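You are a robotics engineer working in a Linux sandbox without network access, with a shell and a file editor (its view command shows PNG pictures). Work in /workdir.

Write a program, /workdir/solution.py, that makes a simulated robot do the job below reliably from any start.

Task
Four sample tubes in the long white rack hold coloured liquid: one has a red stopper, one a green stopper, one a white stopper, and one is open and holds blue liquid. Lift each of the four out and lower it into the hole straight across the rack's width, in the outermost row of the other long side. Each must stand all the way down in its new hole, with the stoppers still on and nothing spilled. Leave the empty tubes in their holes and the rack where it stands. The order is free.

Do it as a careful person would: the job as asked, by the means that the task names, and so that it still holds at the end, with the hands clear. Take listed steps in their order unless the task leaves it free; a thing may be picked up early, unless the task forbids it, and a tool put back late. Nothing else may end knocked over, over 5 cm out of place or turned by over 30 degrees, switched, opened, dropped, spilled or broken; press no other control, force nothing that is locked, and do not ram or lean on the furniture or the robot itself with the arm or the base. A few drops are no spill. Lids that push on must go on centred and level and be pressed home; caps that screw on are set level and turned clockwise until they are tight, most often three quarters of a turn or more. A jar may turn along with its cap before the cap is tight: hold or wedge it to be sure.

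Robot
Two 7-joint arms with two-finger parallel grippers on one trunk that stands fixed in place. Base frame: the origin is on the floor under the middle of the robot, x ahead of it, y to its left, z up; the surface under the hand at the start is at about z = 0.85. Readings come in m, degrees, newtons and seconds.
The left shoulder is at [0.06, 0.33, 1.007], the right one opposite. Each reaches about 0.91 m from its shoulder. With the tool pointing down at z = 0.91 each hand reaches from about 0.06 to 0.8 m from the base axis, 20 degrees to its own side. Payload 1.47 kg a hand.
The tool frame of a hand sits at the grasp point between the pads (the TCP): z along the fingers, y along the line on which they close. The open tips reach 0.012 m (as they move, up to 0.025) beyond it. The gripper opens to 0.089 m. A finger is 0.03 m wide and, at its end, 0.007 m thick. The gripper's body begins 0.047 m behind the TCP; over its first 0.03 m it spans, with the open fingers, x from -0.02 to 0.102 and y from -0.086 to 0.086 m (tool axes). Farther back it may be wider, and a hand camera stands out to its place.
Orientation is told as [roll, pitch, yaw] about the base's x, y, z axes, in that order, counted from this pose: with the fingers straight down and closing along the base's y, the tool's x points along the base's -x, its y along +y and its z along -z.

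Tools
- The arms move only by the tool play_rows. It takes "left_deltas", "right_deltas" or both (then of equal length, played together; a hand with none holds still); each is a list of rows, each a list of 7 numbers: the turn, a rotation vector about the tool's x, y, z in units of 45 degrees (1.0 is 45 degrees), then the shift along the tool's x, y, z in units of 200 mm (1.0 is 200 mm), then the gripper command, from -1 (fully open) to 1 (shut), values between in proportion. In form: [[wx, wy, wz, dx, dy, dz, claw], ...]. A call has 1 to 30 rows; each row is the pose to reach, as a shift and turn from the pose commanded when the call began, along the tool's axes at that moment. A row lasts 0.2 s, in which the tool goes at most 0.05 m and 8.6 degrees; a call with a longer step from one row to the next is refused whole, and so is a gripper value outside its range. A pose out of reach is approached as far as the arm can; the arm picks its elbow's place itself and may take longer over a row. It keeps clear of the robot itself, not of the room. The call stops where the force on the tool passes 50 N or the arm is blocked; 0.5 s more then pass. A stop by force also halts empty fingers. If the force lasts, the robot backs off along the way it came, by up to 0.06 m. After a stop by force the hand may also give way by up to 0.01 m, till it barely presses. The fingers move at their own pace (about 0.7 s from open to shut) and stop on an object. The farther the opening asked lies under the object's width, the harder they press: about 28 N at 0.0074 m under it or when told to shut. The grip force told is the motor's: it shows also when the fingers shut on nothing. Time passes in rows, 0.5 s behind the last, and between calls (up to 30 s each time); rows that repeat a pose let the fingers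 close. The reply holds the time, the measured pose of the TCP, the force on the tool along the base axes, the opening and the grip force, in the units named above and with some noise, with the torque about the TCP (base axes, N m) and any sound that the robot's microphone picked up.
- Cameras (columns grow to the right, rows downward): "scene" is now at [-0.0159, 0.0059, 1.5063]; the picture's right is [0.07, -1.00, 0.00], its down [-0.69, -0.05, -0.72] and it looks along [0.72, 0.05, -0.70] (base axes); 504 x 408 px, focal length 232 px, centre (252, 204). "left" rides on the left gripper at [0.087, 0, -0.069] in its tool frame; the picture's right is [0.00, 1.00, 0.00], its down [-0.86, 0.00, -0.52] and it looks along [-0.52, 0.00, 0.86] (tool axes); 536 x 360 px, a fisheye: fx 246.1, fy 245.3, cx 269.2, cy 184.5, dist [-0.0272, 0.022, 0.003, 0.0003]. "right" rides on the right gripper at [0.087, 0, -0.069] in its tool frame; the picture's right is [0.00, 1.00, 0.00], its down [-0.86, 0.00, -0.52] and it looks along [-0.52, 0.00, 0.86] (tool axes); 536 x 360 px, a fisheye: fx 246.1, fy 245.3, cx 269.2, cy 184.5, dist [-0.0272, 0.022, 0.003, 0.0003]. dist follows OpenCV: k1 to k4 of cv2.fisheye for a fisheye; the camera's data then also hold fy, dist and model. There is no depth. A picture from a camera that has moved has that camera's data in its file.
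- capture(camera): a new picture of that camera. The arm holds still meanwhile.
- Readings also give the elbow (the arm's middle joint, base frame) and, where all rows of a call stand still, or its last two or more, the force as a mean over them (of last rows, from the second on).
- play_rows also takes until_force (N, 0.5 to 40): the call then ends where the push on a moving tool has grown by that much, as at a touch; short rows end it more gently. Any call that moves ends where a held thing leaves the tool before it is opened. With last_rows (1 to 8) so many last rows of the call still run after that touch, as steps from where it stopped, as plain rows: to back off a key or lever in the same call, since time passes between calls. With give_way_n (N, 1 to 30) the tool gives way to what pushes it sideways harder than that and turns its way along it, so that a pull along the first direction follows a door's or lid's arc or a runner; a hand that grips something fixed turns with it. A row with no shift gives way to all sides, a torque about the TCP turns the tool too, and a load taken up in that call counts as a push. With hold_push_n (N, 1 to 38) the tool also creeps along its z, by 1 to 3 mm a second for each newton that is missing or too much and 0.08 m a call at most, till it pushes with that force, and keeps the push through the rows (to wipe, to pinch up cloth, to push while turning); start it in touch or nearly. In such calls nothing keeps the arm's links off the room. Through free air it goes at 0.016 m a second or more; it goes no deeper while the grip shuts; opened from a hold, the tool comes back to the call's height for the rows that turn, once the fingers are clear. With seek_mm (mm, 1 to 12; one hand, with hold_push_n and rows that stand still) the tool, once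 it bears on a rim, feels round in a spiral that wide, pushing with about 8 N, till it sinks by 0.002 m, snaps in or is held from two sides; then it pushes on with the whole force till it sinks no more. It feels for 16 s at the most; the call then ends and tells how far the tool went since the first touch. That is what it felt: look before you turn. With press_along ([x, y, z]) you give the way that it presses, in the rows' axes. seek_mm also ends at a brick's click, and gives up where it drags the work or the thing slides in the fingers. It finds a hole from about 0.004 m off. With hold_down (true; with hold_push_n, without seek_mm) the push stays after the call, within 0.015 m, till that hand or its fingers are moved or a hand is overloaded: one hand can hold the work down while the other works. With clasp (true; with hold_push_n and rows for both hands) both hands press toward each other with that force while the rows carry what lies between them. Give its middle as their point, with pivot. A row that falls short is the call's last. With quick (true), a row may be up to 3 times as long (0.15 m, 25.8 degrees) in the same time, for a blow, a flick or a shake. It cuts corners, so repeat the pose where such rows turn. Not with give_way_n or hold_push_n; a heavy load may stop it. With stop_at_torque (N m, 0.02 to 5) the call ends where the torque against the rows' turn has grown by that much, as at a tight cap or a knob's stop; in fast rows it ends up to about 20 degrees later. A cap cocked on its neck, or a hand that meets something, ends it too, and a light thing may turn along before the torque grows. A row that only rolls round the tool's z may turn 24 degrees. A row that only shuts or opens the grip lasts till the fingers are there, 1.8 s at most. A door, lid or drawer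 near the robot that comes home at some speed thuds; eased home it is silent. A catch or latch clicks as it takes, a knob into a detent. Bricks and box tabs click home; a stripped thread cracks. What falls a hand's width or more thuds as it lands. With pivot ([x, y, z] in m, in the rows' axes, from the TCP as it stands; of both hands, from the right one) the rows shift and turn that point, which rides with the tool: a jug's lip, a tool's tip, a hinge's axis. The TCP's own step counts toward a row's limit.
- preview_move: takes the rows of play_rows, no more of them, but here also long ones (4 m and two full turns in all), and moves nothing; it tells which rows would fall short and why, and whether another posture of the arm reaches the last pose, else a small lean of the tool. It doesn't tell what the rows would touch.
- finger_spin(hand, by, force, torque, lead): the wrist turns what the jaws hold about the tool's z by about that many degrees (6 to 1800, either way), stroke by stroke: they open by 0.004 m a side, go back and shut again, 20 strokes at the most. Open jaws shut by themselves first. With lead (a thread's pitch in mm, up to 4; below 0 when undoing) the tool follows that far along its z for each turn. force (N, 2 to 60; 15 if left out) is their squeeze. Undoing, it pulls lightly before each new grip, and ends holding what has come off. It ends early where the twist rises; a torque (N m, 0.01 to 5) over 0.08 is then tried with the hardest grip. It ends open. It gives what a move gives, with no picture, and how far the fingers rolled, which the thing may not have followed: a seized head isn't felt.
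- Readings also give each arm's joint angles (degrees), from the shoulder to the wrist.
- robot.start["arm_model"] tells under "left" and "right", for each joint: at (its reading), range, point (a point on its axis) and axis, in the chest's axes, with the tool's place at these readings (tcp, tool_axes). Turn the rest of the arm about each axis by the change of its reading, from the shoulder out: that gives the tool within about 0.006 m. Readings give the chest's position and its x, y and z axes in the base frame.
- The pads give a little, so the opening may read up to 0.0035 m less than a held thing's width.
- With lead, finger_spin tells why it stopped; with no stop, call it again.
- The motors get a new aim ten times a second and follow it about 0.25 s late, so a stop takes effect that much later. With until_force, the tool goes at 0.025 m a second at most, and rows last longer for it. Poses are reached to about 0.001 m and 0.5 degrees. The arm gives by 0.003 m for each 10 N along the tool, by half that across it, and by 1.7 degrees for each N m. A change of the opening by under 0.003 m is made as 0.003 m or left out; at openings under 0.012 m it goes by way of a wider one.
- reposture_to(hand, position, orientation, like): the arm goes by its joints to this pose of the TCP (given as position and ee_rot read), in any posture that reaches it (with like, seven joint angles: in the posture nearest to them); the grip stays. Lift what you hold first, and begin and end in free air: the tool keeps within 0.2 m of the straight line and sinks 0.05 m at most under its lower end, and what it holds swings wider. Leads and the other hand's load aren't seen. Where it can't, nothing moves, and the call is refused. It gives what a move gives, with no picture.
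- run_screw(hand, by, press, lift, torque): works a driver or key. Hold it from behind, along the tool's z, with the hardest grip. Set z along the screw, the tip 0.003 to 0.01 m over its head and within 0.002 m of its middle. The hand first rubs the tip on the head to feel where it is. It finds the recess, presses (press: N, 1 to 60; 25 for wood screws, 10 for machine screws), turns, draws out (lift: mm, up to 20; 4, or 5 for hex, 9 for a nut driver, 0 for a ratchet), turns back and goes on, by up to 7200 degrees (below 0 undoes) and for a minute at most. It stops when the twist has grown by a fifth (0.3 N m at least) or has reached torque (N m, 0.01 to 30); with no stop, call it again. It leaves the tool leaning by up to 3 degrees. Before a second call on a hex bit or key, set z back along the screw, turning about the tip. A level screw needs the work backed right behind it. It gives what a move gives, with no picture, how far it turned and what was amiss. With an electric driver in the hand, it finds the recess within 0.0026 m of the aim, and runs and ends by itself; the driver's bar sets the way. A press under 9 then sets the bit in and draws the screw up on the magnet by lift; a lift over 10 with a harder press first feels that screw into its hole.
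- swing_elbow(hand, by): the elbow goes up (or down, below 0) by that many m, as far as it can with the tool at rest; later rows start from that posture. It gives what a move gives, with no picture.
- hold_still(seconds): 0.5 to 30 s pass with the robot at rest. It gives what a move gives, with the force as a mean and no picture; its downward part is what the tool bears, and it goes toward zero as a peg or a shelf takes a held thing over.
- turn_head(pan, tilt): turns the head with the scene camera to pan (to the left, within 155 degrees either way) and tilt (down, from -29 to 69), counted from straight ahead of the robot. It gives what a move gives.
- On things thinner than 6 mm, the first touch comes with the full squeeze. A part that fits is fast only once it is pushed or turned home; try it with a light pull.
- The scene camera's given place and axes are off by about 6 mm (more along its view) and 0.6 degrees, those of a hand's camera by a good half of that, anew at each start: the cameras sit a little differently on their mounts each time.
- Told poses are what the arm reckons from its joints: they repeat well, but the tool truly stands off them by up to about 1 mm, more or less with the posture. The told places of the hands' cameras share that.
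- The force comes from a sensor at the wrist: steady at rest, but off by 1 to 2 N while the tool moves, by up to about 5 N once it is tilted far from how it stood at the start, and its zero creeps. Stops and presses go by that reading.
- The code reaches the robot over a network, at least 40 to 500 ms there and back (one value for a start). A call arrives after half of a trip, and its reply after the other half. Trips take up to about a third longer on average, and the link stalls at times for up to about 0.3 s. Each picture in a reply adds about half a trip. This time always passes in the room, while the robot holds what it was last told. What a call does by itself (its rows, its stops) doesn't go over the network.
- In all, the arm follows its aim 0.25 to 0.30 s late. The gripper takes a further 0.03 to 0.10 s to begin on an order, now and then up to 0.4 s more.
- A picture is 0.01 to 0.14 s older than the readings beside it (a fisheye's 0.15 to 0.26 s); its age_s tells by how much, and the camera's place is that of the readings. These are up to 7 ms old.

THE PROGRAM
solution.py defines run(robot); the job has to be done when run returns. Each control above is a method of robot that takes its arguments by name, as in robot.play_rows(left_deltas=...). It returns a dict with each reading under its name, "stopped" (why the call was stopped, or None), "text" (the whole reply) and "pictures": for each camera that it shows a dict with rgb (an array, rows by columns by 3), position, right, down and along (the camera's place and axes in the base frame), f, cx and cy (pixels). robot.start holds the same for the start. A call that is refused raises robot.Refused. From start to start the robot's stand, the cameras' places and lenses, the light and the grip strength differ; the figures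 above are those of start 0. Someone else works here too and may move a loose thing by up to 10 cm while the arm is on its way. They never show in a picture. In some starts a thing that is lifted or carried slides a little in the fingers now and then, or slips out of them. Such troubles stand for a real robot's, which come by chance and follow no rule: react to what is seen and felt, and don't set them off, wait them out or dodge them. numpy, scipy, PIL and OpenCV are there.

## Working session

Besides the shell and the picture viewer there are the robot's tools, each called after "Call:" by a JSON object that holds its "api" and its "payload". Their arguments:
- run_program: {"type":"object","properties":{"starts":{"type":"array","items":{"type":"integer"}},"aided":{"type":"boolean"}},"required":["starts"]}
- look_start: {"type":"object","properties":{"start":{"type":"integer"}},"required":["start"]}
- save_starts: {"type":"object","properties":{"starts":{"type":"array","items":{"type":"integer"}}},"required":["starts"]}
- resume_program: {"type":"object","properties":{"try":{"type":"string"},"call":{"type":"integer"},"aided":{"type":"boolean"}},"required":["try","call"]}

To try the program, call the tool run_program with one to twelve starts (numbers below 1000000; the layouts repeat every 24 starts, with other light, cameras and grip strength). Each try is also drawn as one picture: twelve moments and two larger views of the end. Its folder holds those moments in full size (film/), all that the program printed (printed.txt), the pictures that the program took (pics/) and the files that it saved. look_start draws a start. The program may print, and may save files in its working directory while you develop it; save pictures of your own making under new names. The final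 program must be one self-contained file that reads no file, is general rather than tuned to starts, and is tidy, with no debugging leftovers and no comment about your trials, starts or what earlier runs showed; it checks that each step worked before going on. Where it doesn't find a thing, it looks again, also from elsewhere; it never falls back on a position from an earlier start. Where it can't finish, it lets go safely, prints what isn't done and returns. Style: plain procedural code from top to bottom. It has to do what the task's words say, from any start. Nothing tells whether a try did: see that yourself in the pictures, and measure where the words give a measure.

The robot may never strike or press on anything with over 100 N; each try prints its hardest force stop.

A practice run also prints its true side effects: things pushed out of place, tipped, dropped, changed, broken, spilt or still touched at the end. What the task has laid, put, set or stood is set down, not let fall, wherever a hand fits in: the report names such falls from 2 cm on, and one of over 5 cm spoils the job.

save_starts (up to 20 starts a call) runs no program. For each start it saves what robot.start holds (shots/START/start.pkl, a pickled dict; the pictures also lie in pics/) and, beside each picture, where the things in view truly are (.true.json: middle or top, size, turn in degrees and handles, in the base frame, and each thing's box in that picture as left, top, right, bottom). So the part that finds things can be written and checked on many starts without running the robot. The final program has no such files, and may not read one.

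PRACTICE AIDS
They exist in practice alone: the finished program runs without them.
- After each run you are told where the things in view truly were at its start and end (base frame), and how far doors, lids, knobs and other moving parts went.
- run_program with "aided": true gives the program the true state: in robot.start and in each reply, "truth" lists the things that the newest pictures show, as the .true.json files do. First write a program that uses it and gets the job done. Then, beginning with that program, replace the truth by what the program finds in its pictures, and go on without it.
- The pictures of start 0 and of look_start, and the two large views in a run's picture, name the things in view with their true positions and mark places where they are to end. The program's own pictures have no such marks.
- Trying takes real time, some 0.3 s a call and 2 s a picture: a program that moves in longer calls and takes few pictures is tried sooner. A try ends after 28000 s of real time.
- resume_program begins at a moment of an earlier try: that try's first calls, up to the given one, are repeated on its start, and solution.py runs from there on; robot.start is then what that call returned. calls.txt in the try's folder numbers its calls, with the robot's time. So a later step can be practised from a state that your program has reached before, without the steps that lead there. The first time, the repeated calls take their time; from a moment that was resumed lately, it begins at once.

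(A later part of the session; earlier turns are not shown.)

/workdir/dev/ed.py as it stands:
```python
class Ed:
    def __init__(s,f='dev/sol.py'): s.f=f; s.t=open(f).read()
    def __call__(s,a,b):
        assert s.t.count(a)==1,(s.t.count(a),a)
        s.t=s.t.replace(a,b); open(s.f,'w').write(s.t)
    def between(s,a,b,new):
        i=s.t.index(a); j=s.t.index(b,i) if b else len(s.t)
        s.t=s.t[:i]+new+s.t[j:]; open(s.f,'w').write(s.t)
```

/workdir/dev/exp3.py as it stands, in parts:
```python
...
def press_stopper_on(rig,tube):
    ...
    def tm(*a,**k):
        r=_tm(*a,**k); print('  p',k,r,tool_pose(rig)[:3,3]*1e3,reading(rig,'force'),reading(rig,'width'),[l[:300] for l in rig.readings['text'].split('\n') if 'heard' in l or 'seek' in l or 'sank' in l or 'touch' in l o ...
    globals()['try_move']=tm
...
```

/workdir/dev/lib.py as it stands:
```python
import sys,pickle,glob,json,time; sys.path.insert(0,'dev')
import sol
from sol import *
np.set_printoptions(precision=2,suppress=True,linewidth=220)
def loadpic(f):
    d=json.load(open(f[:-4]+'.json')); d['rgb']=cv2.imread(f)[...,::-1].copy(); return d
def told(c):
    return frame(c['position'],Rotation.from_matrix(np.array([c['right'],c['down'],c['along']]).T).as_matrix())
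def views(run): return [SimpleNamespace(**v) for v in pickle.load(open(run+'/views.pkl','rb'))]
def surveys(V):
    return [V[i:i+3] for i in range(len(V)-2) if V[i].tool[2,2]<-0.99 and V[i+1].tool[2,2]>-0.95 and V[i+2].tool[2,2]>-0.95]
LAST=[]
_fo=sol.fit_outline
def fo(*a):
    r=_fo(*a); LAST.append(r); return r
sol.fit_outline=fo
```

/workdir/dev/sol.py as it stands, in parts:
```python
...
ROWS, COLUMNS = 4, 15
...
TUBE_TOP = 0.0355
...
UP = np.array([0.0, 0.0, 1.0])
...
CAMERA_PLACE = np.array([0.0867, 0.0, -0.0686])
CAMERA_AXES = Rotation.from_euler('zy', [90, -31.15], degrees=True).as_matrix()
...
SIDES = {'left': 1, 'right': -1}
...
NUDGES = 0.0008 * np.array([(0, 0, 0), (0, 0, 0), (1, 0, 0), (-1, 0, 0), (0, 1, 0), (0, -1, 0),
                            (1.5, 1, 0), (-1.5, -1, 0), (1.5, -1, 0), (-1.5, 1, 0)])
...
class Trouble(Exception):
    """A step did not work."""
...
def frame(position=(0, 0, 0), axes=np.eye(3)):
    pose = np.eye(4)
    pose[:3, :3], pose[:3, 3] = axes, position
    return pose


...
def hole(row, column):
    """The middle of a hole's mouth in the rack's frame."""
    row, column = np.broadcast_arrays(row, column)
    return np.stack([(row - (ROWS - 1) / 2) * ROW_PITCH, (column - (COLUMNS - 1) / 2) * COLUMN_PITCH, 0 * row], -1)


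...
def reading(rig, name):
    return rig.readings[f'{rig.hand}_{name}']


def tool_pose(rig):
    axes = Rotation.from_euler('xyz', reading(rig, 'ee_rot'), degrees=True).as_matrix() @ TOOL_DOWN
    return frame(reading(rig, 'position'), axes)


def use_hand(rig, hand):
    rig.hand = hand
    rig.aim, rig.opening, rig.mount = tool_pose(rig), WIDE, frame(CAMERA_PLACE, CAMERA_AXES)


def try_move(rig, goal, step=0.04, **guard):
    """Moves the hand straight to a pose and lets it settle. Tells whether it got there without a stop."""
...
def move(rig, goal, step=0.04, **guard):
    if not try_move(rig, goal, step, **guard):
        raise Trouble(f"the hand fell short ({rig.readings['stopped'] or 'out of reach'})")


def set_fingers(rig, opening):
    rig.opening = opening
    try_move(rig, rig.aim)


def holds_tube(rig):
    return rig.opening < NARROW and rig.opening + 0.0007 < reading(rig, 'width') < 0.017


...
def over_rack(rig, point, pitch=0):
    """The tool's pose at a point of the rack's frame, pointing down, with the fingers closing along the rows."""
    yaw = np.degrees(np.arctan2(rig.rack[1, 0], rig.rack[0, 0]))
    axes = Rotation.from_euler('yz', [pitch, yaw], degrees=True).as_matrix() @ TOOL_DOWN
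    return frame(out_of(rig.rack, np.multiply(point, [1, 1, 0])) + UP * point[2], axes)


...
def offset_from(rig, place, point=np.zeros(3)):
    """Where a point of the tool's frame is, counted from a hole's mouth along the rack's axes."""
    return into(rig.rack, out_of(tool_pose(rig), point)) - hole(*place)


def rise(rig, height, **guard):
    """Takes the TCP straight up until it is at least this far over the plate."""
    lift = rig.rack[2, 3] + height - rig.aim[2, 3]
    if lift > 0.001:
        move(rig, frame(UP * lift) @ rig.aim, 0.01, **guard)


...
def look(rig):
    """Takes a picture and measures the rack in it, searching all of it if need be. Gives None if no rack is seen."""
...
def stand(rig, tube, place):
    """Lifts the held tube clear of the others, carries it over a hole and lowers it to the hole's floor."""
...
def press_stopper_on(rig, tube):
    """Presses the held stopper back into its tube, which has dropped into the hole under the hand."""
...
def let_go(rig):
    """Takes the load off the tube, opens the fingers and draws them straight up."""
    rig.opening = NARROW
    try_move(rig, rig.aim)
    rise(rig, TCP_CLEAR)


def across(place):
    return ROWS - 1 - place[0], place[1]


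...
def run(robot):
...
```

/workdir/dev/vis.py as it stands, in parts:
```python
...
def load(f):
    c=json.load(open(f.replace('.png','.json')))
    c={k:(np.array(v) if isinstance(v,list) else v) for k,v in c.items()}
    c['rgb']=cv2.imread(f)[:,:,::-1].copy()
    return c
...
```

Call:
{"api": "run_program", "payload": {"starts": [0,1], "aided": true}}

```text
start 0: the program ran to its end; ended at 177 s after 76 calls; force stops 0; side effects: sample/cap tipped; sample/cap tipped; sample/cap was pushed out of place; sample/cap was pushed out of place; sample/cap came off; sample/cap came off; picture: runs/015_start0/film.png
truly, at the start (base frame, m): sample tube middle [0.496, -0.057, 0.937], turned -90.0 degrees; white rack front row hole 15 top [0.432, -0.057, 0.887], turned -90.0 degrees; sample tube middle [0.496, -0.011, 0.937], turned -90.0 degrees; white rack front row hole 12 top [0.432, -0.011, 0.887], turned -90.0 degrees; sample tube middle [0.496, 0.035, 0.937], turned -90.0 degrees; white rack front row hole 9 top [0.431, 0.034, 0.887], turned -90.0 degrees; sample tube middle [0.496, 0.081, 0.937], turned -90.0 degrees; white rack front row hole 6 top [0.431, 0.08, 0.887], turned -90.0 degrees; tube stopper middle [0.496, 0.081, 0.989], turned -90.0 degrees; glass test tube middle [0.432, 0.156, 0.937], turned -90.0 degrees; glass test tube middle [0.453, 0.156, 0.937], turned -90.0 degrees; glass test tube middle [0.432, 0.141, 0.937], turned -90.0 degrees; glass test tube middle [0.475, 0.156, 0.937], turned -90.0 degrees; glass test tube middle [0.432, 0.126, 0.937], turned -90.0 degrees; glass test tube middle [0.497, 0.156, 0.937], turned -90.0 degrees; glass test tube middle [0.497, 0.141, 0.937], turned -90.0 degrees
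truly, at the end (base frame, m): sample tube middle [0.503, -0.058, 0.937], turned -89.0 degrees; white rack front row hole 15 top [0.438, -0.059, 0.887], turned -89.0 degrees; sample tube middle [0.501, -0.012, 0.937], turned -89.0 degrees; white rack front row hole 12 top [0.437, -0.014, 0.887], turned -89.0 degrees; sample tube middle [0.436, 0.032, 0.937], turned -42.0 degrees; white rack front row hole 9 top [0.436, 0.032, 0.887], turned -89.0 degrees; sample tube middle [0.434, 0.077, 0.937], turned -92.0 degrees; white rack front row hole 6 top [0.435, 0.077, 0.887], turned -89.0 degrees; tube stopper middle [0.5, -0.011, 0.989], turned -89.0 degrees; tube stopper middle [0.456, 0.096, 0.957], turned -90.0 degrees; glass test tube middle [0.435, 0.122, 0.937], turned -89.0 degrees; glass test tube middle [0.434, 0.139, 0.937], turned -89.0 degrees; white test tube rack middle [0.468, 0.057, 0.908], turned -89.0 degrees; glass test tube middle [0.499, 0.124, 0.937], turned -89.0 degrees; glass test tube middle [0.434, 0.154, 0.937], turned -89.0 degrees; glass test tube middle [0.455, 0.154, 0.937], turned -89.0 degrees
58.4 heard: pop
shove 1 pop True [  0.83  -4.02 -29.59]
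The red-stoppered tube at hole (0, 9): the stopper has come off.
  p {} True [ 431.6   75.3 1021.8] [-0.2, 0.7, 0.8] 0.0136 []
  p {} True [ 431.5   75.8 1033.5] [-0.2, -0.2, 0.4] 0.0136 []
  p {} True [ 431.2   79.5 1034.5] [0.0, -0.2, 0.4] 0.0136 []
  p {'until_force': 3} False [ 431.4   79.1 1012. ] [0.2, -0.2, 0.7] 0.0136 ["stopped in row 14 (left hand): the force on the tool changed by as much as was asked; the commanded pose now lies on the row's line, as far along as the tool got"]
  p {'hold_push_n': 25, 'seek_mm': 3} False [428.5  77.8 990.6] [0.4, 0.4, 2.8] 0.0136 ['the left tool went since the first touch: [-0.0029, -0.001, -0.0208]', 'stopped in row 3 (left hand): it sank and bears again, or is held from two sides; the commanded pose is now the measured one']
  p {} True [428.1  77.7 990.3] [0.1, -0.3, 0.4] 0.0133 []
pressed; still off: True None seated z 986.9016748815992
143.9 heard: pop
shove 1 pop True [ -0.24   3.43 -29.64]
The green-stoppered tube at hole (0, 6): the stopper has come off.
  p {} True [ 430.4   35.  1022.3] [0.1, -1.8, 0.4] 0.0136 []
  p {} True [ 430.8   35.8 1034.3] [0.1, -1.0, 0.5] 0.0136 []
  p {} True [ 430.2   31.6 1034.4] [0.1, -0.2, 0.4] 0.0136 []
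  p {'until_force': 3} False [ 430.2   30.9 1012.6] [-0.3, -0.2, 1.1] 0.0136 ["stopped in row 14 (left hand): the force on the tool changed by as much as was asked; the commanded pose now lies on the row's line, as far along as the tool got"]
  p {'hold_push_n': 25, 'seek_mm': 3} True [ 429.    31.6 1012.2] [-0.3, -3.2, 8.4] 0.0139 ['the left tool went since the first touch: [-0.0013, 0.0012, -0.0002]']
172.2 heard: thud
  p {} True [ 429.1   31.7 1012.4] [-0.1, -0.3, 0.2] 0.0125 ['heard: thud']
pressed; still off: True None seated z 987.6376936325961
Stopped: the hand fell short (out of reach).
Not done: the red-stoppered, green-stoppered, white-stoppered, open blue tube.

start 1: the program ran to its end; ended at 274 s after 106 calls; force stops 0; side effects: sample/cap was pushed out of place; sample/cap came off; sample/cap came off; picture: runs/015_start1/film.png
truly, at the start (base frame, m): sample tube middle [0.496, -0.157, 0.937], turned -90.0 degrees; white rack front row hole 15 top [0.432, -0.157, 0.887], turned -90.0 degrees; sample tube middle [0.496, -0.111, 0.937], turned -90.0 degrees; white rack front row hole 12 top [0.432, -0.111, 0.887], turned -90.0 degrees; sample tube middle [0.496, -0.065, 0.937], turned -90.0 degrees; white rack front row hole 9 top [0.431, -0.066, 0.887], turned -90.0 degrees; sample tube middle [0.496, -0.019, 0.937], turned -90.0 degrees; white rack front row hole 6 top [0.431, -0.02, 0.887], turned -90.0 degrees; tube stopper middle [0.496, -0.11, 0.989], turned -90.0 degrees; tube stopper middle [0.496, -0.064, 0.989], turned -90.0 degrees; tube stopper middle [0.496, -0.019, 0.989], turned -90.0 degrees; glass test tube middle [0.432, 0.056, 0.937], turned -90.0 degrees; glass test tube middle [0.432, 0.041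, 0.937], turned -90.0 degrees; glass test tube middle [0.453, 0.056, 0.937], turned -90.0 degrees; glass test tube middle [0.432, 0.026, 0.937], turned -90.0 degrees; glass test tube middle [0.475, 0.056, 0.937], turned -90.0 degrees
truly, at the end (base frame, m): sample tube middle [0.501, -0.154, 0.937], turned -90.0 degrees; white rack front row hole 15 top [0.435, -0.154, 0.887], turned -90.0 degrees; sample tube middle [0.435, -0.108, 0.937], turned -88.0 degrees; white rack front row hole 12 top [0.435, -0.108, 0.887], turned -90.0 degrees; sample tube middle [0.436, -0.063, 0.937], turned -68.0 degrees; white rack front row hole 9 top [0.435, -0.063, 0.887], turned -90.0 degrees; sample tube middle [0.436, -0.018, 0.937], turned -108.0 degrees; white rack front row hole 6 top [0.435, -0.017, 0.887], turned -90.0 degrees; tube stopper middle [0.43, -0.108, 0.997], turned -90.0 degrees; tube stopper middle [0.44, -0.064, 0.994], turned -84.0 degrees; tube stopper middle [0.436, -0.019, 0.989], turned -90.0 degrees; white test tube rack middle [0.468, -0.039, 0.908], turned -90.0 degrees; glass test tube middle [0.435, 0.028, 0.937], turned -90.0 degrees; glass test tube middle [0.434, 0.043, 0.937], turned -90.0 degrees; glass test tube middle [0.501, 0.028, 0.937], turned -90.0 degrees; glass test tube middle [0.434, 0.059, 0.937], turned -90.0 degrees
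nap
  p {'hold_push_n': 25, 'seek_mm': 3} False [434.1 -19.9 982.7] [-0.8, -0.6, 2.4] 0.014 ['the right tool went since the first touch: [0.0032, 0.0, -0.0123]', 'heard: snap', 'stopped in row 3 (right hand): it sank and bears again, or is held from two sides; the commanded pose is now the measured one']
  p {} True [434.4 -19.2 982.2] [-0.6, -0.3, 0.0] 0.0136 []
pressed; still off: False -0.00475 seated z 987.4985371547085
92.3 watch True slide -4.7 [ 4.52 -1.48 94.31]
95.0 watch True slide -4.7 [ 3.92 -1.42 94.31]
98.5 watch True slide -4.7 [ 4.   -1.47 94.31]
120.7 watch True slide -4.7 [ 4.   -1.47 94.31]
171.7 heard: pop
shove 1 pop True [  0.05   4.59 -29.41]
The green-stoppered tube at hole (0, 6): the stopper has come off.
  p {} True [ 432.2  -62.  1022.1] [0.7, -1.6, -0.3] 0.0136 []
  p {} True [ 432.2  -61.2 1034.7] [0.3, 0.3, -0.5] 0.0136 []
  p {} True [ 432.6  -65.9 1034.5] [0.4, 0.2, -0.6] 0.0136 []
  p {'until_force': 3} False [ 432.4  -65.8 1010.7] [0.4, 0.4, -0.4] 0.0136 ["stopped in row 15 (right hand): the force on the tool changed by as much as was asked; the commanded pose now lies on the row's line, as far along as the tool got"]
  p {'hold_push_n': 25, 'seek_mm': 3} False [433.1 -63.3 988.5] [0.6, -0.9, 1.0] 0.014 ['the right tool went since the first touch: [0.0, 0.0016, -0.0218]', 'stopped in row 3 (right hand): it sank and bears again, or is held from two sides; the commanded pose is now the measured one']
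  p {} True [432.9 -63.1 988.3] [0.3, -0.1, -0.4] 0.0136 []
pressed; still off: True None seated z 987.441582786068
238.5 heard: pop
shove 1 pop True [ -3.53  -3.06 -30.28]
The white-stoppered tube at hole (0, 3): the stopper has come off.
  p {} True [ 428.6 -113.  1020.8] [0.5, 0.2, -0.7] 0.0136 []
  p {} True [ 428.5 -113.  1032. ] [0.3, 0.5, -0.7] 0.0136 []
  p {} True [ 431.8 -109.7 1031.9] [0.2, 0.1, -0.6] 0.0136 []
  p {'until_force': 3} False [ 432.1 -109.5  994.4] [0.5, 0.3, 0.1] 0.0136 ["stopped in row 22 (right hand): the force on the tool changed by as much as was asked; the commanded pose now lies on the row's line, as far along as the tool got"]
  p {'hold_push_n': 25, 'seek_mm': 3} True [ 431.3 -108.7  993.5] [0.5, -0.4, 7.7] 0.0136 ['the right tool went since the first touch: [-0.001, 0.0003, -0.0006]']
  p {} True [ 431.2 -108.7  993.5] [0.7, -0.1, -0.3] 0.0136 []
pressed; still off: True None seated z 986.6454159489871
Stopped: the hand fell short (out of reach).
Not done: the white-stoppered, open blue tube.
```

```bash
cd /workdir && for s in 0 1; do tail -6 runs/015_start$s/log.txt | sed -E 's/J \[[^]]*\]//; s/; the commanded.*aimerr/ aimerr/' | cut -c1-250; done
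```

```text
move 152.3 left [ 430.2   30.9 1012.6] err [-0.76 -0.78 25.26] [-0.2  -0.1  -0.18] F [-0.3, -0.2, 1.1] w 0.0136 28.0 {'until_force': 3} False stopped in row 14 (left hand): FORCE aimerr [-0.76 -0.78  0.  ] 
move 169.8 left [ 429.    31.6 1012.2] err [-1.96 -0.08 -0.4 ] [-0.4  -0.5  -1.18] F [-0.24, -0.18, 8.05] w 0.0139 28.2 {'hold_push_n': 25, 'seek_mm': 3} True   aimerr [0. 0. 0.] 
move 172.2 left [ 429.1   31.7 1012.4] err [0.1 0.1 0.2] [0. 0. 0.] F [0.0, -0.23, 0.43] w 0.0125 0.2 {} True  heard: thud  aimerr [0.1 0.1 0.2] thud
   look [467.74  47.73 952.9 ] [ 0.02 -0.04  1.23]
move 174.8 left [ 429.1   31.7 1012.4] err [0.1 0.1 0.2] [ 0.  0. -0.] F [-0.01, -0.26, 0.2] w 0.0264 0.0 {} True   aimerr [0.1 0.1 0.2] 
move 176.8 left [ 429.5   34.2 1038. ] err [ 0.5  2.6 -4.9] [0.5 0.5 1. ] F [-0.09, -0.22, 0.13] w 0.0264 0.0 {} False   aimerr [0. 0. 0.] 
move 248.9 right [ 432.1 -109.5  994.4] err [0.28 0.26 7.83] [0.   0.2  0.05] F [0.5, 0.3, 0.1] w 0.0136 28.1 {'until_force': 3} False stopped in row 22 (right hand): FORCE aimerr [0.28 0.26 0.  ] 
move 266.5 right [ 431.3 -108.7  993.5] err [-0.52  1.06 -0.9 ] [ 0.2  -0.2  -0.65] F [0.09, 0.22, 7.4] w 0.0136 28.0 {'hold_push_n': 25, 'seek_mm': 3} True   aimerr [-0.52  1.06 -0.9 ] 
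move 269.1 right [ 431.2 -108.7  993.5] err [-0.62  1.06 -0.9 ] [ 0.2  -0.2  -0.65] F [0.63, -0.01, -0.19] w 0.0136 3.5 {} True   aimerr [-0.62  1.06 -0.9 ] 
   look [467.49 -47.82 953.03] [ 0.03 -0.07  0.07]
move 271.7 right [ 431.2 -108.7  993.4] err [-0.62  1.06 -1.  ] [ 0.2  -0.2  -0.65] F [0.6, 0.03, -0.39] w 0.026 0.2 {} True   aimerr [-0.62  1.06 -1.  ] 
move 274.0 right [ 430.3 -109.2 1037.7] err [-1.52  0.56 -5.33] [ 0.1  -0.1   0.05] F [0.36, 0.09, -0.36] w 0.026 0.0 {} False   aimerr [-1.52  0.56  0.  ] 
```

```bash
cd /workdir && python3 - <<'E'
import sys; sys.path.insert(0,'dev')
from ed import Ed
e=Ed()
e.between("def press_stopper_on(rig, tube):","def let_go(rig):",'''def press_stopper_on(rig, tube):
    """Presses the held stopper back into its tube, which has dropped into the hole under the hand, till it snaps."""
    place = min(np.ndindex(ROWS, COLUMNS), key=lambda place: np.hypot(*offset_from(rig, place)[:2]))
    set_fingers(rig, 0)
    for nudge in 2 * NUDGES[:6]:
        above = offset_from(rig, place)[2] + 0.012
        rise(rig, above)
        look(rig)
        mouth = hole(*place) + nudge
        move(rig, over_rack(rig, mouth + UP * above))
        if try_move(rig, over_rack(rig, mouth + UP * (tube.lip + TUBE_TOP)), 0.002, until_force=2):
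            break
        try_move(rig, rig.aim, hold_push_n=20, seek_mm=2)
        if not rig.stopper_off:
            break


''')
e.between("    for place in (across(source), across(source),","def run(robot):",'''    for place in (across(source), across(source), source, *[(row, source[1]) for row in range(1, ROWS - 1)]):
        try:
            stand(rig, tube, place)
            break
        except Trouble as trouble:
            print(f'The {name} tube at hole {place}: {trouble}.')
            if rig.stopper_off or not holds_tube(rig):
                break
    else:
        raise Trouble(f'no hole takes the {name} tube, which stays in the hand')
    if rig.stopper_off and holds_tube(rig):
        press_stopper_on(rig, tube)
    if rig.stopper_off:
        print(f'Not done: the stopper of the {name} tube is not back on.')
    let_go(rig)


''')
e("    rig.stopper_off |= 'pop' in str(rig.readings.get('heard'))\n","    heard = str(rig.readings.get('heard'))\n    rig.stopper_off = 'pop' in heard or rig.stopper_off and 'snap' not in heard\n")
e.between("def move(rig, goal","def set_fingers",'''def move(rig, goal, step=0.04, **guard):
    """Moves the hand to a pose, with a second go if it falls short without having touched anything."""
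    for _ in range(2):
        if try_move(rig, goal, step, **guard):
            return
        if rig.readings['stopped']:
            raise Trouble(rig.readings['stopped'])
    raise Trouble('the hand does not reach its place')


''')
E
python3 - <<'E'
t=open('/workdir/dev/exp3.py').read()
t=t.replace("r=_tm(*a,**k); print(","r=_tm(*a,**k); k and print(").replace("if 'heard' in l or 'seek' in l or 'sank' in l or 'touch' in l or 'stopped' in l]","if 'heard' in l or 'touch' in l]")
open('/workdir/dev/exp3.py','w').write(t)
E
cat dev/sol.py dev/tail.py dev/exp3.py > solution.py
```

```text
(no output)
```

Call:
{"api": "run_program", "payload": {"starts": [0,1], "aided": true}}

```text
start 0: the program ran to its end; ended at 526 s after 197 calls; force stops 0; side effects: sample/cap tipped; sample/cap was pushed out of place; sample/cap came off; sample/cap was dropped, not set down; picture: runs/016_start0/film.png
truly, at the start (base frame, m): sample tube middle [0.496, -0.057, 0.937], turned -90.0 degrees; white rack front row hole 15 top [0.432, -0.057, 0.887], turned -90.0 degrees; sample tube middle [0.496, -0.011, 0.937], turned -90.0 degrees; white rack front row hole 12 top [0.432, -0.011, 0.887], turned -90.0 degrees; sample tube middle [0.496, 0.035, 0.937], turned -90.0 degrees; white rack front row hole 9 top [0.431, 0.034, 0.887], turned -90.0 degrees; sample tube middle [0.496, 0.081, 0.937], turned -90.0 degrees; white rack front row hole 6 top [0.431, 0.08, 0.887], turned -90.0 degrees; tube stopper middle [0.496, 0.081, 0.989], turned -90.0 degrees; glass test tube middle [0.432, 0.156, 0.937], turned -90.0 degrees; glass test tube middle [0.453, 0.156, 0.937], turned -90.0 degrees; glass test tube middle [0.432, 0.141, 0.937], turned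 -90.0 degrees; glass test tube middle [0.475, 0.156, 0.937], turned -90.0 degrees; glass test tube middle [0.432, 0.126, 0.937], turned -90.0 degrees; glass test tube middle [0.497, 0.156, 0.937], turned -90.0 degrees; glass test tube middle [0.497, 0.141, 0.937], turned -90.0 degrees
truly, at the end (base frame, m): sample tube middle [0.433, -0.062, 0.937], turned -106.0 degrees; white rack front row hole 15 top [0.433, -0.062, 0.887], turned -90.0 degrees; sample tube middle [0.433, -0.016, 0.937], turned -72.0 degrees; white rack front row hole 12 top [0.433, -0.016, 0.887], turned -90.0 degrees; sample tube middle [0.433, 0.03, 0.937], turned -44.0 degrees; white rack front row hole 9 top [0.433, 0.03, 0.887], turned -90.0 degrees; sample tube middle [0.433, 0.076, 0.937], turned -72.0 degrees; white rack front row hole 6 top [0.432, 0.075, 0.887], turned -90.0 degrees; blank tube middle [0.472, 0.476, 0.905], turned -90.0 degrees; controller power switch middle [0.487, -0.494, 0.913], turned to -9.0 degrees (shut -9.0, open 9.0); glass test tube middle [0.431, 0.151, 0.937], turned -90.0 degrees; glass test tube middle [0.453, 0.151, 0.937], turned -90.0 degrees; glass test tube middle [0.499, 0.474, 0.905], turned -90.0 degrees; glass test tube middle [0.431, 0.136, 0.937], turned -90.0 degrees; tube stopper middle [0.434, 0.077, 0.989], turned -90.0 degrees; glass test tube middle [0.474, 0.151, 0.937], turned -90.0 degrees
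truly, parts that move: controller power switch turns from -9 (shut) to 9 (open) degrees: -9 at the start, -9 to -9 on the way, -9 at the end
] 0.0136 ['the left tool went since the first touch: [-0.0001, 0.0, -0.0004]']
  p {'until_force': 2} False [432.   31.3 994.1] [0.3, -0.2, 0.6] 0.0136 []
  p {'hold_push_n': 20, 'seek_mm': 2} True [432.3  29.7 993.3] [0.5, -0.1, 8.5] 0.0136 ['the left tool went since the first touch: [-0.0006, -0.0007, -0.0005]']
  p {'until_force': 2} False [433.3  29.5 993.7] [-0.2, -0.4, 1.6] 0.0136 []
  p {'hold_push_n': 20, 'seek_mm': 2} True [434.4  29.6 993.2] [0.1, -0.6, 7.5] 0.0136 ['the left tool went since the first touch: [0.0001, 0.0005, 0.0]']
  p {'until_force': 2} True [430.8  30.3 987.1] [0.1, -0.3, 0.9] 0.0136 []
pressed; still off: True None seated z 986.4494211084225
Not done: the stopper of the green-stoppered tube is not back on.
282.2 heard: pop
shove 1 pop True [ -3.71  -3.57 -30.43]
The white-stoppered tube at hole (0, 3): the stopper has come off.
  p {'until_force': 2} False [ 431.7  -16.5 1012.5] [0.3, -0.3, 0.5] 0.0136 []
  p {'hold_push_n': 20, 'seek_mm': 2} True [ 433.4  -18.5 1012. ] [-1.4, 3.0, 8.2] 0.0136 ['the left tool went since the first touch: [0.0015, -0.0014, -0.0001]']
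  p {'until_force': 2} False [ 432.2  -15.9 1012.4] [0.2, -0.1, 0.6] 0.0136 []
  p {'hold_push_n': 20, 'seek_mm': 2} True [ 434.1  -16.  1011.6] [-1.7, 0.7, 9.2] 0.0136 ['the left tool went since the first touch: [0.0018, 0.0008, -0.0004]']
  p {'until_force': 2} False [ 435.4  -15.  1010.7] [0.2, -0.4, 0.5] 0.0136 []
  p {'hold_push_n': 20, 'seek_mm': 2} False [435.4 -16.  992.5] [0.1, -0.3, 3.1] 0.0136 ['the left tool went since the first touch: [0.0001, -0.0003, -0.018]']
  p {'until_force': 2} False [432.7 -16.8 992.7] [0.5, -0.1, 0.9] 0.0136 []
  p {'hold_push_n': 20, 'seek_mm': 2} True [434.4 -16.2 992.2] [-0.1, -2.7, 8.7] 0.0136 ['the left tool went since the first touch: [0.0013, 0.0007, -0.0002]']
  p {'until_force': 2} False [ 432.4  -13.6 1000.3] [0.2, -1.0, -0.2] 0.0136 []
  p {'hold_push_n': 20, 'seek_mm': 2} False [434.4 -15.7 992.1] [-3.3, 1.4, 10.6] 0.0136 ['the left tool went since the first touch: [0.0014, -0.0008, -0.0001]']
  p {'until_force': 2} False [432.8 -15.9 992.6] [0.0, -0.6, 0.4] 0.0136 []
  p {'hold_push_n': 20, 'seek_mm': 2} True [432.1 -16.7 991.4] [0.6, 0.3, 12.2] 0.0136 ['the left tool went since the first touch: [-0.0014, -0.0006, -0.0008]']
pressed; still off: True 0.008249999999999999 seated z 987.1750263526858
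Not done: the stopper of the white-stoppered tube is not back on.
420.7 heard: thud
Not done: the white-stoppered tube.

start 1: the program ran to its end; ended at 421 s after 160 calls; force stops 0; side effects: none; picture: runs/016_start1/film.png
truly, at the start (base frame, m): sample tube middle [0.496, -0.157, 0.937], turned -90.0 degrees; white rack front row hole 15 top [0.432, -0.157, 0.887], turned -90.0 degrees; sample tube middle [0.496, -0.111, 0.937], turned -90.0 degrees; white rack front row hole 12 top [0.432, -0.111, 0.887], turned -90.0 degrees; sample tube middle [0.496, -0.065, 0.937], turned -90.0 degrees; white rack front row hole 9 top [0.431, -0.066, 0.887], turned -90.0 degrees; sample tube middle [0.496, -0.019, 0.937], turned -90.0 degrees; white rack front row hole 6 top [0.431, -0.02, 0.887], turned -90.0 degrees; tube stopper middle [0.496, -0.11, 0.989], turned -90.0 degrees; tube stopper middle [0.496, -0.064, 0.989], turned -90.0 degrees; tube stopper middle [0.496, -0.019, 0.989], turned -90.0 degrees; glass test tube middle [0.432, 0.056, 0.937], turned -90.0 degrees; glass test tube middle [0.432, 0.041, 0.937], turned -90.0 degrees; glass test tube middle [0.453, 0.056, 0.937], turned -90.0 degrees; glass test tube middle [0.432, 0.026, 0.937], turned -90.0 degrees; glass test tube middle [0.475, 0.056, 0.937], turned -90.0 degrees
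truly, at the end (base frame, m): sample tube middle [0.436, -0.155, 0.937], turned -106.0 degrees; white rack front row hole 15 top [0.437, -0.154, 0.887], turned -90.0 degrees; sample tube middle [0.437, -0.108, 0.937], turned -108.0 degrees; white rack front row hole 12 top [0.436, -0.109, 0.887], turned -90.0 degrees; sample tube middle [0.436, -0.063, 0.937], turned -111.0 degrees; white rack front row hole 9 top [0.436, -0.063, 0.887], turned -90.0 degrees; sample tube middle [0.436, -0.018, 0.937], turned -107.0 degrees; white rack front row hole 6 top [0.435, -0.018, 0.887], turned -90.0 degrees; blank tube middle [0.472, 0.376, 0.905], turned -90.0 degrees; glass test tube middle [0.473, 0.401, 0.905], turned -90.0 degrees; glass test tube middle [0.473, 0.427, 0.905], turned -90.0 degrees; tube stopper middle [0.438, -0.107, 0.989], turned -90.0 degrees; glass test tube middle [0.499, 0.374, 0.905], turned -90.0 degrees; glass test tube middle [0.499, 0.401, 0.905], turned -90.0 degrees; glass test tube middle [0.497, 0.427, 0.905], turned -90.0 degrees; glass test tube middle [0.499, 0.453, 0.905], turned -90.0 degrees
65.5 heard: pop
shove 1 pop True [ -0.46  -4.32 -30.23]
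The red-stoppered tube at hole (0, 9): the stopper has come off.
  p {'until_force': 2} False [ 431.1  -19.7 1011.5] [0.0, 0.2, -0.4] 0.014 []
  p {'hold_push_n': 20, 'seek_mm': 2} False [433.  -18.7 988.3] [0.0, 0.0, 8.7] 0.014 ['the right tool went since the first touch: [0.0011, 0.0005, -0.0004]']
  p {'until_force': 2} False [431.  -20.2 995.3] [0.3, 0.6, 0.6] 0.014 []
107.0 heard: snap
  p {'hold_push_n': 20, 'seek_mm': 2} False [433.7 -18.6 986.2] [0.2, 0.1, 0.9] 0.0136 ['the right tool went since the first touch: [0.0024, 0.0006, -0.0087]', 'heard: snap']
pressed; still off: False None seated z 987.6614364294643
158.3 heard: pop
shove 1 pop True [  0.18   5.13 -30.18]
The green-stoppered tube at hole (0, 6): the stopper has come off.
  p {'until_force': 2} False [432.2 -64.9 988.3] [0.4, 0.4, 0.1] 0.0136 []
  p {'hold_push_n': 20, 'seek_mm': 2} True [433.3 -63.5 987.5] [-0.4, 0.8, 7.1] 0.0136 ['the right tool went since the first touch: [0.0011, 0.0004, -0.0003]']
  p {'until_force': 2} False [433.8 -64.5 988.2] [0.4, 0.1, 0.5] 0.0136 []
  p {'hold_push_n': 20, 'seek_mm': 2} True [432.5 -64.6 987.4] [1.4, 0.4, 8.0] 0.0136 ['the right tool went since the first touch: [-0.0011, -0.0012, -0.0001]']
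  p {'until_force': 2} False [436.5 -63.  994.8] [0.7, 0.1, 0.4] 0.0136 []
  p {'hold_push_n': 20, 'seek_mm': 2} True [437.7 -62.  993.4] [0.1, -0.4, 6.9] 0.0136 ['the right tool went since the first touch: [0.0009, 0.0007, -0.0007]']
  p {'until_force': 2} False [432.8 -63.2 994.2] [0.4, 0.3, 0.4] 0.0136 []
253.4 heard: snap
  p {'hold_push_n': 20, 'seek_mm': 2} False [434.2 -62.8 981.6] [0.2, 0.2, -0.8] 0.0136 ['the right tool went since the first touch: [0.0016, -0.0001, -0.0122]', 'heard: snap']
pressed; still off: False None seated z 987.3169971720606
305.1 heard: pop
shove 1 pop True [ -2.97  -2.32 -28.94]
The white-stoppered tube at hole (0, 3): the stopper has come off.
  p {'until_force': 2} False [ 436.1 -109.1 1012.2] [0.2, 0.2, 0.0] 0.014 []
321.5 heard: snap
  p {'hold_push_n': 20, 'seek_mm': 2} False [ 436.7 -106.8  987.6] [-0.9, -1.0, 1.2] 0.014 ['the right tool went since the first touch: [0.0, 0.0018, -0.0239]', 'heard: snap']
pressed; still off: False None seated z 988.0667027525001
The open blue tube at hole (0, 0): stopped in row 10 (right hand): the held thing left the tool; the commanded pose is now the measured one.
All four tubes stand in their new holes.
```

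```bash
cd /workdir && grep -n -B7 -A3 'held thing' runs/016_start1/log.txt | sed -E 's/J \[[^]]*\]//; s/; the commanded.*aimerr/ aimerr/' | cut -c1-250; tail -32 runs/016_start1/log.txt | grep -v look | sed -E 's/J \[[^]]*\]//; s/; the commanded.*aimerr/ aimerr/' | cut -c1-200 | head -16; grep -n -B3 'held thing' runs/016_start1/log.txt | head -1; grep -n ' 35[0-9]\.\| 36[0-9]\.' runs/016_start1/calls.txt
```

```text
134-   samples {'red-stoppered': (0, 9), 'green-stoppered': (0, 6), 'white-stoppered': (0, 3), 'open blue': (3, 0)} [ 0.11  0.57 -0.    0.36  0.68  0.91  0.03  0.3 ]
135-move 336.7 right [ 501.6 -154.7 1042.4] err [-0.09 -0.31 -0.31] [ 0.4   0.   -0.02] F [0.35, 0.18, -0.57] w 0.0256 0.1 {} True   aimerr [-0.09 -0.31 -0.31] 
136-   look [467.62 -48.19 953.21] [-0.05  0.01  0.65]
137-move 340.9 right [ 501.4 -154.7  994.5] err [ 0.15 -0.35 -0.8 ] [0.4  0.   0.05] F [0.51, 0.35, -0.52] w 0.0256 0.1 {'until_force': 4} True   aimerr [ 0.15 -0.35 -0.8 ] 
138-   look [467.58 -48.18 952.99] [-0.01  0.04  0.64]
139-move 343.5 right [ 501.5 -154.7  994.6] err [ 0.25 -0.35 -0.7 ] [0.4  0.   0.05] F [0.41, 0.31, -0.41] w 0.0124 6.3 {} True   aimerr [ 0.25 -0.35 -0.7 ] 
140-   look [467.65 -48.16 953.07] [-0.    0.04  0.64]
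141:move 348.6 right [ 501.7 -154.3 1087.9] err [  0.45   0.05 -37.22] [0.4  0.11 0.15] F [0.4, 0.1, -0.3] w 0.0084 0.0 {'until_force': 4} False stopped in row 10 (right hand): the held thing left the tool aimerr [0.45 0.05 0.  ] 
142-move 350.4 right [ 501.6 -154.7 1088.3] err [ 0.35 -0.35  0.4 ] [0.4  0.   0.05] F [0.37, 0.33, -0.75] w 0.0264 0.1 {} True   aimerr [ 0.35 -0.35  0.4 ] 
143-move 352.4 right [ 477.6  -47.7 1083.9] err [-0.05  0.35  0.83] [0.4  0.11 0.16] F [0.56, 0.85, -0.37] w 0.0888 0.1 {} True   aimerr [-0.05  0.35  0.83] 
144-   look [468.31 -48.09 952.55] [-0.03 -0.12  0.71]
   mount (array([-10.01,   0.73,   8.4 ]), array([-0.27, -0.36,  0.1 ]))
   samples {'red-stoppered': (0, 9), 'green-stoppered': (0, 6), 'white-stoppered': (0, 3), 'open blue': (3, 0)} [ 0.11  0.57 -0.    0.36  0.68  0.89  0.02  0.28]
move 361.4 right [ 501.1 -153.4 1042.7] err [-0.25  0.64 -0.07] [0.3  0.   0.15] F [0.28, -0.03, -0.59] w 0.0256 0.0 {} True   aimerr [-0.25  0.64 -0.07] 
move 365.6 right [ 501.3 -153.5  995. ] err [ 0.09  0.95 -0.13] [0.3  0.   0.35] F [0.6, 0.05, -0.5] w 0.0256 0.1 {'until_force': 4} True   aimerr [ 0.09  0.95 -0.13] 
move 368.1 right [ 501.4 -153.5  995.1] err [ 0.19  0.95 -0.03] [0.3  0.   0.25] F [0.65, -0.01, -0.35] w 0.012 5.4 {} True   aimerr [ 0.19  0.95 -0.03] 
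move 375.6 right [ 501.1 -154.9 1125.2] err [-0.11 -0.45 -0.53] [0.3  0.   0.35] F [0.32, 0.25, -0.65] w 0.0116 5.4 {'until_force': 4} True   aimerr [-0.11 -0.45 -0.53] 
move 378.3 right [ 436.9 -155.7 1126.1] err [ 0.39 -0.86  0.32] [0.3  0.   0.32] F [0.29, 0.2, -0.89] w 0.0116 5.9 {} True   aimerr [ 0.39 -0.86  0.32] 
   watch True foot [  0.07  -0.53 106.74] slide 0.25 off [ 0.64 -0.96 66.67]
move 381.6 right [ 436.4 -154.9 1084.3] err [ 0.22 -0.2  -0.13] [ 0.42 -0.16  0.19] F [0.44, 0.25, -0.59] w 0.0116 6.0 {} True   aimerr [ 0.22 -0.2  -0.13] 
   watch True foot [ -0.23  -0.76 106.74] slide 0.25 off [ 0.46  0.32 24.78]
move 385.7 right [ 436.9 -154.9 1062.7] err [ 0.39 -0.26  0.18] [0.39 0.18 0.34] F [0.43, 0.17, -0.72] w 0.0116 5.3 {'until_force': 2} True   aimerr [ 0.39 -0.26  0.18] 
move 392.4 right [ 436.9 -154.3 1037.2] err [ 0.39  0.34 -0.32] [0.49 0.18 0.34] F [0.39, 0.25, -0.51] w 0.0116 5.4 {'until_force': 1.5} True   aimerr [ 0.39  0.34 -0.32] 
move 398.7 right [ 436.6 -154.3 1013.3] err [ 0.09  0.34 -0.22] [0.49 0.18 0.34] F [0.51, 0.37, -0.63] w 0.0116 5.5 {'until_force': 1.5} True   aimerr [ 0.09  0.34 -0.22] 
move 403.9 right [ 437.2 -154.1  995.2] err [0.69 0.54 4.18] [0.39 0.18 0.34] F [0.5, -0.1, -0.3] w 0.0116 5.0 {'until_force': 1.5} False stopped in row 22 (right hand): FORCE aimerr [0.69 0.54 0.  ] 
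   watch True foot [ -0.23  -0.76 106.99] slide 0.50 off [  0.37   1.17 -64.94]
move 406.5 right [ 437.2 -154.1  995.2] err [0.69 0.54 0.  ] [0.49 0.18 0.34] F [0.46, -0.07, -0.48] w 0.0256 0.2 {} True   aimerr [0.69 0.54 0.  ] 
138-   look [467.58 -48.18 952.99] [-0.01  0.04  0.64]
129:129 350.4 s play_rows
130:130 352.4 s play_rows
131:131 352.8 s capture
132:132 355.4 s play_rows
133:133 355.8 s capture
134:134 358.1 s play_rows
135:135 358.5 s capture
136:136 361.4 s play_rows
137:137 361.9 s capture
138:138 365.6 s play_rows
139:139 366.0 s capture
140:140 368.1 s play_rows
141:141 368.5 s capture
```

```bash
cd /workdir && sed -n '122,130p' runs/016_start1/calls.txt; grep mount runs/016_start1/log.txt; for r in runs/011_* runs/012_* runs/016_*; do echo -n "$r: "; grep -o ' w 0.01[0-2][0-9]* [0-9.]*' $r/log.txt | awk '{printf "%s/%s ",$2*1000,$3}' | cut -c1-150; echo; done; python3 - <<'E'
import sys; sys.path.insert(0,'dev')
from lib import *
for s in range(0,24,3):
    st=pickle.load(open(f'shots/{s+1}/start.pkl','rb'))
    for h in SIDES:
        rig=SimpleNamespace(readings=st,rack=None); use_hand(rig,h)
        m=np.linalg.inv(tool_pose(rig))@told(st['pictures'][h]); print(s+1,h,(m[:3,3]-CAMERA_PLACE)*1e3,Rotation.from_matrix(m[:3,:3]@CAMERA_AXES.T).as_rotvec(degrees=True),st['pictures'][h]['f'],end=' | ')
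    print()
E
cat > dev/exp4.py <<'E'

def _run(robot):
    rig = SimpleNamespace(robot=robot, readings=robot.start, rack=None, stopper_off=False)
    use_hand(rig,'right'); rig.opening=0.010
    for k in range(12):
        r=try_move(rig,frame(UP*0.01)@rig.aim,0.01,until_force=4)
        print(k,r,tool_pose(rig)[2,3],reading(rig,'width'),reading(rig,'grasp_force'),reading(rig,'force'),rig.readings['stopped'])
        robot.capture(camera='right')
        if not r: break
E
cat dev/sol.py dev/tail.py dev/exp4.py > solution.py
```

```text
122 336.7 s play_rows
123 337.1 s capture
124 340.9 s play_rows
125 341.4 s capture
126 343.5 s play_rows
127 343.8 s capture
128 348.6 s play_rows
129 350.4 s play_rows
130 352.4 s play_rows
   mount (array([-9.98,  1.02,  8.45]), array([-0.24, -0.37,  0.25]))
   mount (array([-10.02,   0.89,   8.4 ]), array([-0.26, -0.34,  0.18]))
   mount (array([-9.96,  0.94,  8.47]), array([-0.25, -0.41,  0.21]))
   mount (array([-9.99,  0.78,  8.45]), array([-0.25, -0.39,  0.12]))
   mount (array([-10.01,   0.73,   8.4 ]), array([-0.27, -0.36,  0.1 ]))
   mount (array([-9.92,  0.97,  8.52]), array([-0.22, -0.44,  0.19]))
runs/011_start101: 12.6/5.9 12.6/6.3 12.6/5.1 12.6/5.6 12.6/5.8 12.6/5.8 12.6/5.6 12.6/5.3 12.6/5.8 12.6/5.7 12.6/5.8 12.6/5.8 

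runs/011_start102: 12.2/6.2 12.2/6.1 12.2/6.4 12.2/5.9 12.2/5.5 12.2/5.6 12.2/6.3 12.2/6.2 

runs/011_start103: 12.4/8.0 12.4/7.4 12.4/7.9 12.4/8.1 12.4/7.9 12.4/7.5 12.4/7.5 12.4/7.2 

runs/011_start104: 12.4/4.9 12.4/5.4 12.4/5.6 12.4/5.4 12.4/5.2 12.4/5.5 12.4/5.5 12.4/5.1 

runs/011_start105: 12.4/6.9 12.4/7.1 12.4/6.7 12.4/6.8 12.4/6.7 12.4/7.2 12.4/6.1 12.4/6.4 

runs/011_start106: 12.4/6.2 12.4/6.1 12.4/6.1 12.4/5.7 12.4/6.0 12.4/6.4 12.4/6.1 12.4/6.7 12.4/5.7 12.4/6.3 12.4/6.0 12.4/6.7 12.4/6.8 

runs/011_start107: 12.4/6.3 12.4/6.6 12.4/6.2 12.4/6.1 12.4/5.9 12.4/6.4 12.4/6.1 12.4/6.3 12.4/6.4 12.4/6.6 12.4/6.2 12.4/6.1 12.4/6.1 

runs/011_start108: 12.4/11.5 12.4/10.4 12.4/11.3 12.4/11.0 12.4/10.9 12.4/10.7 12.4/10.4 12.4/10.7 

runs/012_start109: 12.5/6.4 12.5/6.5 12.5/6.4 12.5/6.7 12.5/6.8 12.5/6.5 12.5/6.5 12.5/6.3 

runs/012_start110: 12.5/6.5 12.5/6.2 12.5/6.5 12.5/6.0 12.5/6.3 12.5/6.2 12.5/6.4 12.5/6.3 

runs/012_start111: 12.4/7.4 12.4/6.6 12.4/6.9 12.4/6.9 12.4/6.6 12.4/7.1 12.4/7.4 12.4/7.8 

runs/012_start112: 12.5/10.7 12/9.9 12/10.6 12/10.2 12/10.3 12/10.4 12/10.1 12/10.1 

runs/016_start0: 12.5/5.9 11.9/5.8 11.9/6.0 11.9/6.1 11.9/6.1 11.9/6.0 11.6/5.3 11.6/4.9 

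runs/016_start1: 12.4/6.3 12/5.4 11.6/5.4 11.6/5.9 11.6/6.0 11.6/5.3 11.6/5.4 11.6/5.5 11.6/5.0 

1 left [0.38 0.35 0.35] [-0.06  0.07  0.07] 246.1 | 1 right [-1.1  1.6  0.2] [-0.1  -0.01  0.04] 246.1 | 
4 left [-0.2  -0.48  0.1 ] [0.02 0.12 0.09] 246.1 | 4 right [ 0.8 -1.8 -0.1] [-0.03  0.07  0.05] 246.1 | 
7 left [ 0.2 -0.6  0. ] [ 0.07  0.01 -0.03] 246.1 | 7 right [ 1.5  -1.47  0.2 ] [ 0.13  0.   -0.02] 246.1 | 
10 left [ 0.3 -0.4  0.4] [-0.07 -0.03 -0.  ] 246.1 | 10 right [ 0.2 -2.   0.2] [-0.07 -0.08  0.  ] 246.1 | 
13 left [-0.3  0.3 -0.2] [-0.01  0.01  0.12] 246.1 | 13 right [-1.32  1.   -0.25] [-0.02  0.07  0.12] 246.1 | 
16 left [-0.1 -0.1  0.1] [ 0.07 -0.06  0.13] 246.1 | 16 right [-0.01 -2.09  0.01] [ 0.02 -0.02  0.1 ] 246.1 | 
19 left [ 0.3  -0.33 -0.1 ] [-0.07 -0.03 -0.07] 246.1 | 19 right [ 0.9 -1.  -0.4] [-0.04  0.03 -0.08] 246.1 | 
22 left [-0.4 -0.2 -0.1] [ 0.01  0.09 -0.07] 246.1 | 22 right [-1.8 -0.7 -0.1] [ 0.01 -0.01 -0.06] 246.1 | 
```

Call:
{"api": "resume_program", "payload": {"try": "016_start1", "call": 127, "aided": true}}

```text
start 1: the program ran to its end; ended at 364 s after 16 calls; force stops 0; side effects: none; picture: runs/017_start1/film.png
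truly, at the start (base frame, m): sample tube middle [0.496, -0.157, 0.937], turned -90.0 degrees; white rack front row hole 15 top [0.432, -0.157, 0.887], turned -90.0 degrees; sample tube middle [0.496, -0.111, 0.937], turned -90.0 degrees; white rack front row hole 12 top [0.432, -0.111, 0.887], turned -90.0 degrees; sample tube middle [0.496, -0.065, 0.937], turned -90.0 degrees; white rack front row hole 9 top [0.431, -0.066, 0.887], turned -90.0 degrees; sample tube middle [0.496, -0.019, 0.937], turned -90.0 degrees; white rack front row hole 6 top [0.431, -0.02, 0.887], turned -90.0 degrees; tube stopper middle [0.496, -0.11, 0.989], turned -90.0 degrees; tube stopper middle [0.496, -0.064, 0.989], turned -90.0 degrees; tube stopper middle [0.496, -0.019, 0.989], turned -90.0 degrees; glass test tube middle [0.432, 0.056, 0.937], turned -90.0 degrees; glass test tube middle [0.432, 0.041, 0.937], turned -90.0 degrees; glass test tube middle [0.453, 0.056, 0.937], turned -90.0 degrees; glass test tube middle [0.432, 0.026, 0.937], turned -90.0 degrees; glass test tube middle [0.475, 0.056, 0.937], turned -90.0 degrees
truly, at the end (base frame, m): sample tube middle [0.489, -0.155, 0.991], turned -107.0 degrees; white rack front row hole 15 top [0.437, -0.154, 0.887], turned -90.0 degrees; sample tube middle [0.437, -0.108, 0.937], turned -108.0 degrees; white rack front row hole 12 top [0.436, -0.109, 0.887], turned -90.0 degrees; sample tube middle [0.436, -0.063, 0.937], turned -111.0 degrees; white rack front row hole 9 top [0.436, -0.063, 0.887], turned -90.0 degrees; sample tube middle [0.436, -0.018, 0.937], turned -107.0 degrees; white rack front row hole 6 top [0.435, -0.018, 0.887], turned -90.0 degrees; tube stopper middle [0.438, -0.107, 0.989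], turned -90.0 degrees; tube stopper middle [0.437, -0.062, 0.989], turned -99.0 degrees; tube stopper middle [0.437, -0.019, 0.989], turned -89.0 degrees; white test tube rack middle [0.468, -0.039, 0.908], turned -90.0 degrees; glass test tube middle [0.501, 0.029, 0.937], turned -90.0 degrees; glass test tube middle [0.436, 0.028, 0.937], turned -89.0 degrees; glass test tube middle [0.5, 0.044, 0.937], turned -90.0 degrees; glass test tube middle [0.436, 0.043, 0.937], turned -89.0 degrees
0 True 1.0051 0.0124 8.6 [0.4, 0.3, -0.6] None
1 True 1.0151 0.0124 9.1 [0.2, 0.4, -0.8] None
2 True 1.0251 0.0124 8.5 [0.3, 0.4, -0.8] None
3 True 1.0347 0.0124 8.3 [0.4, 0.3, -0.8] None
4 True 1.0443 0.0124 9.0 [0.3, 0.1, -1.0] None
5 True 1.0554 0.012 8.4 [0.6, 0.3, -0.7] None
6 True 1.0647 0.012 8.3 [0.3, 0.2, -0.8] None
7 False 1.0748 0.0084 0.2 [0.4, -0.1, -0.6] stopped in row 4 (right hand): the held thing left the tool; the commanded pose is now the measured one
```

```bash
cd /workdir && ls runs/017_start1/pics/*.png | tail -12 | xargs -n1 basename | tr '\n' ' '; python3 - <<'E'
import cv2,glob,numpy as np
f=sorted(glob.glob('runs/017_start1/pics/*_right.png'))[-9:]
f=[sorted(glob.glob('runs/016_start1/pics/127_right.png'))[0]]+f[-8:]+['runs/016_start1/pics/131_right.png']
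im=[cv2.resize(cv2.imread(x)[130:320,215:325],None,fx=2.8,fy=2.8,interpolation=cv2.INTER_CUBIC) for x in f]
cv2.imwrite('/tmp/m.png',np.vstack([np.hstack(im[:5]),np.hstack(im[5:])]))
E
```

```text
157_right.png 159_right.png 161_right.png 163_right.png 165_right.png 167_right.png 169_right.png 172_right.png 174_right.png [ WARN:0@0.146] global loadsave.cpp:275 findDecoder imread_('runs/016_start1/pics/131_right.png'): can't open/read file: check file path/integrity
Traceback (most recent call last):
  File "<stdin>", line 4, in <module>
TypeError: 'NoneType' object is not subscriptable
```

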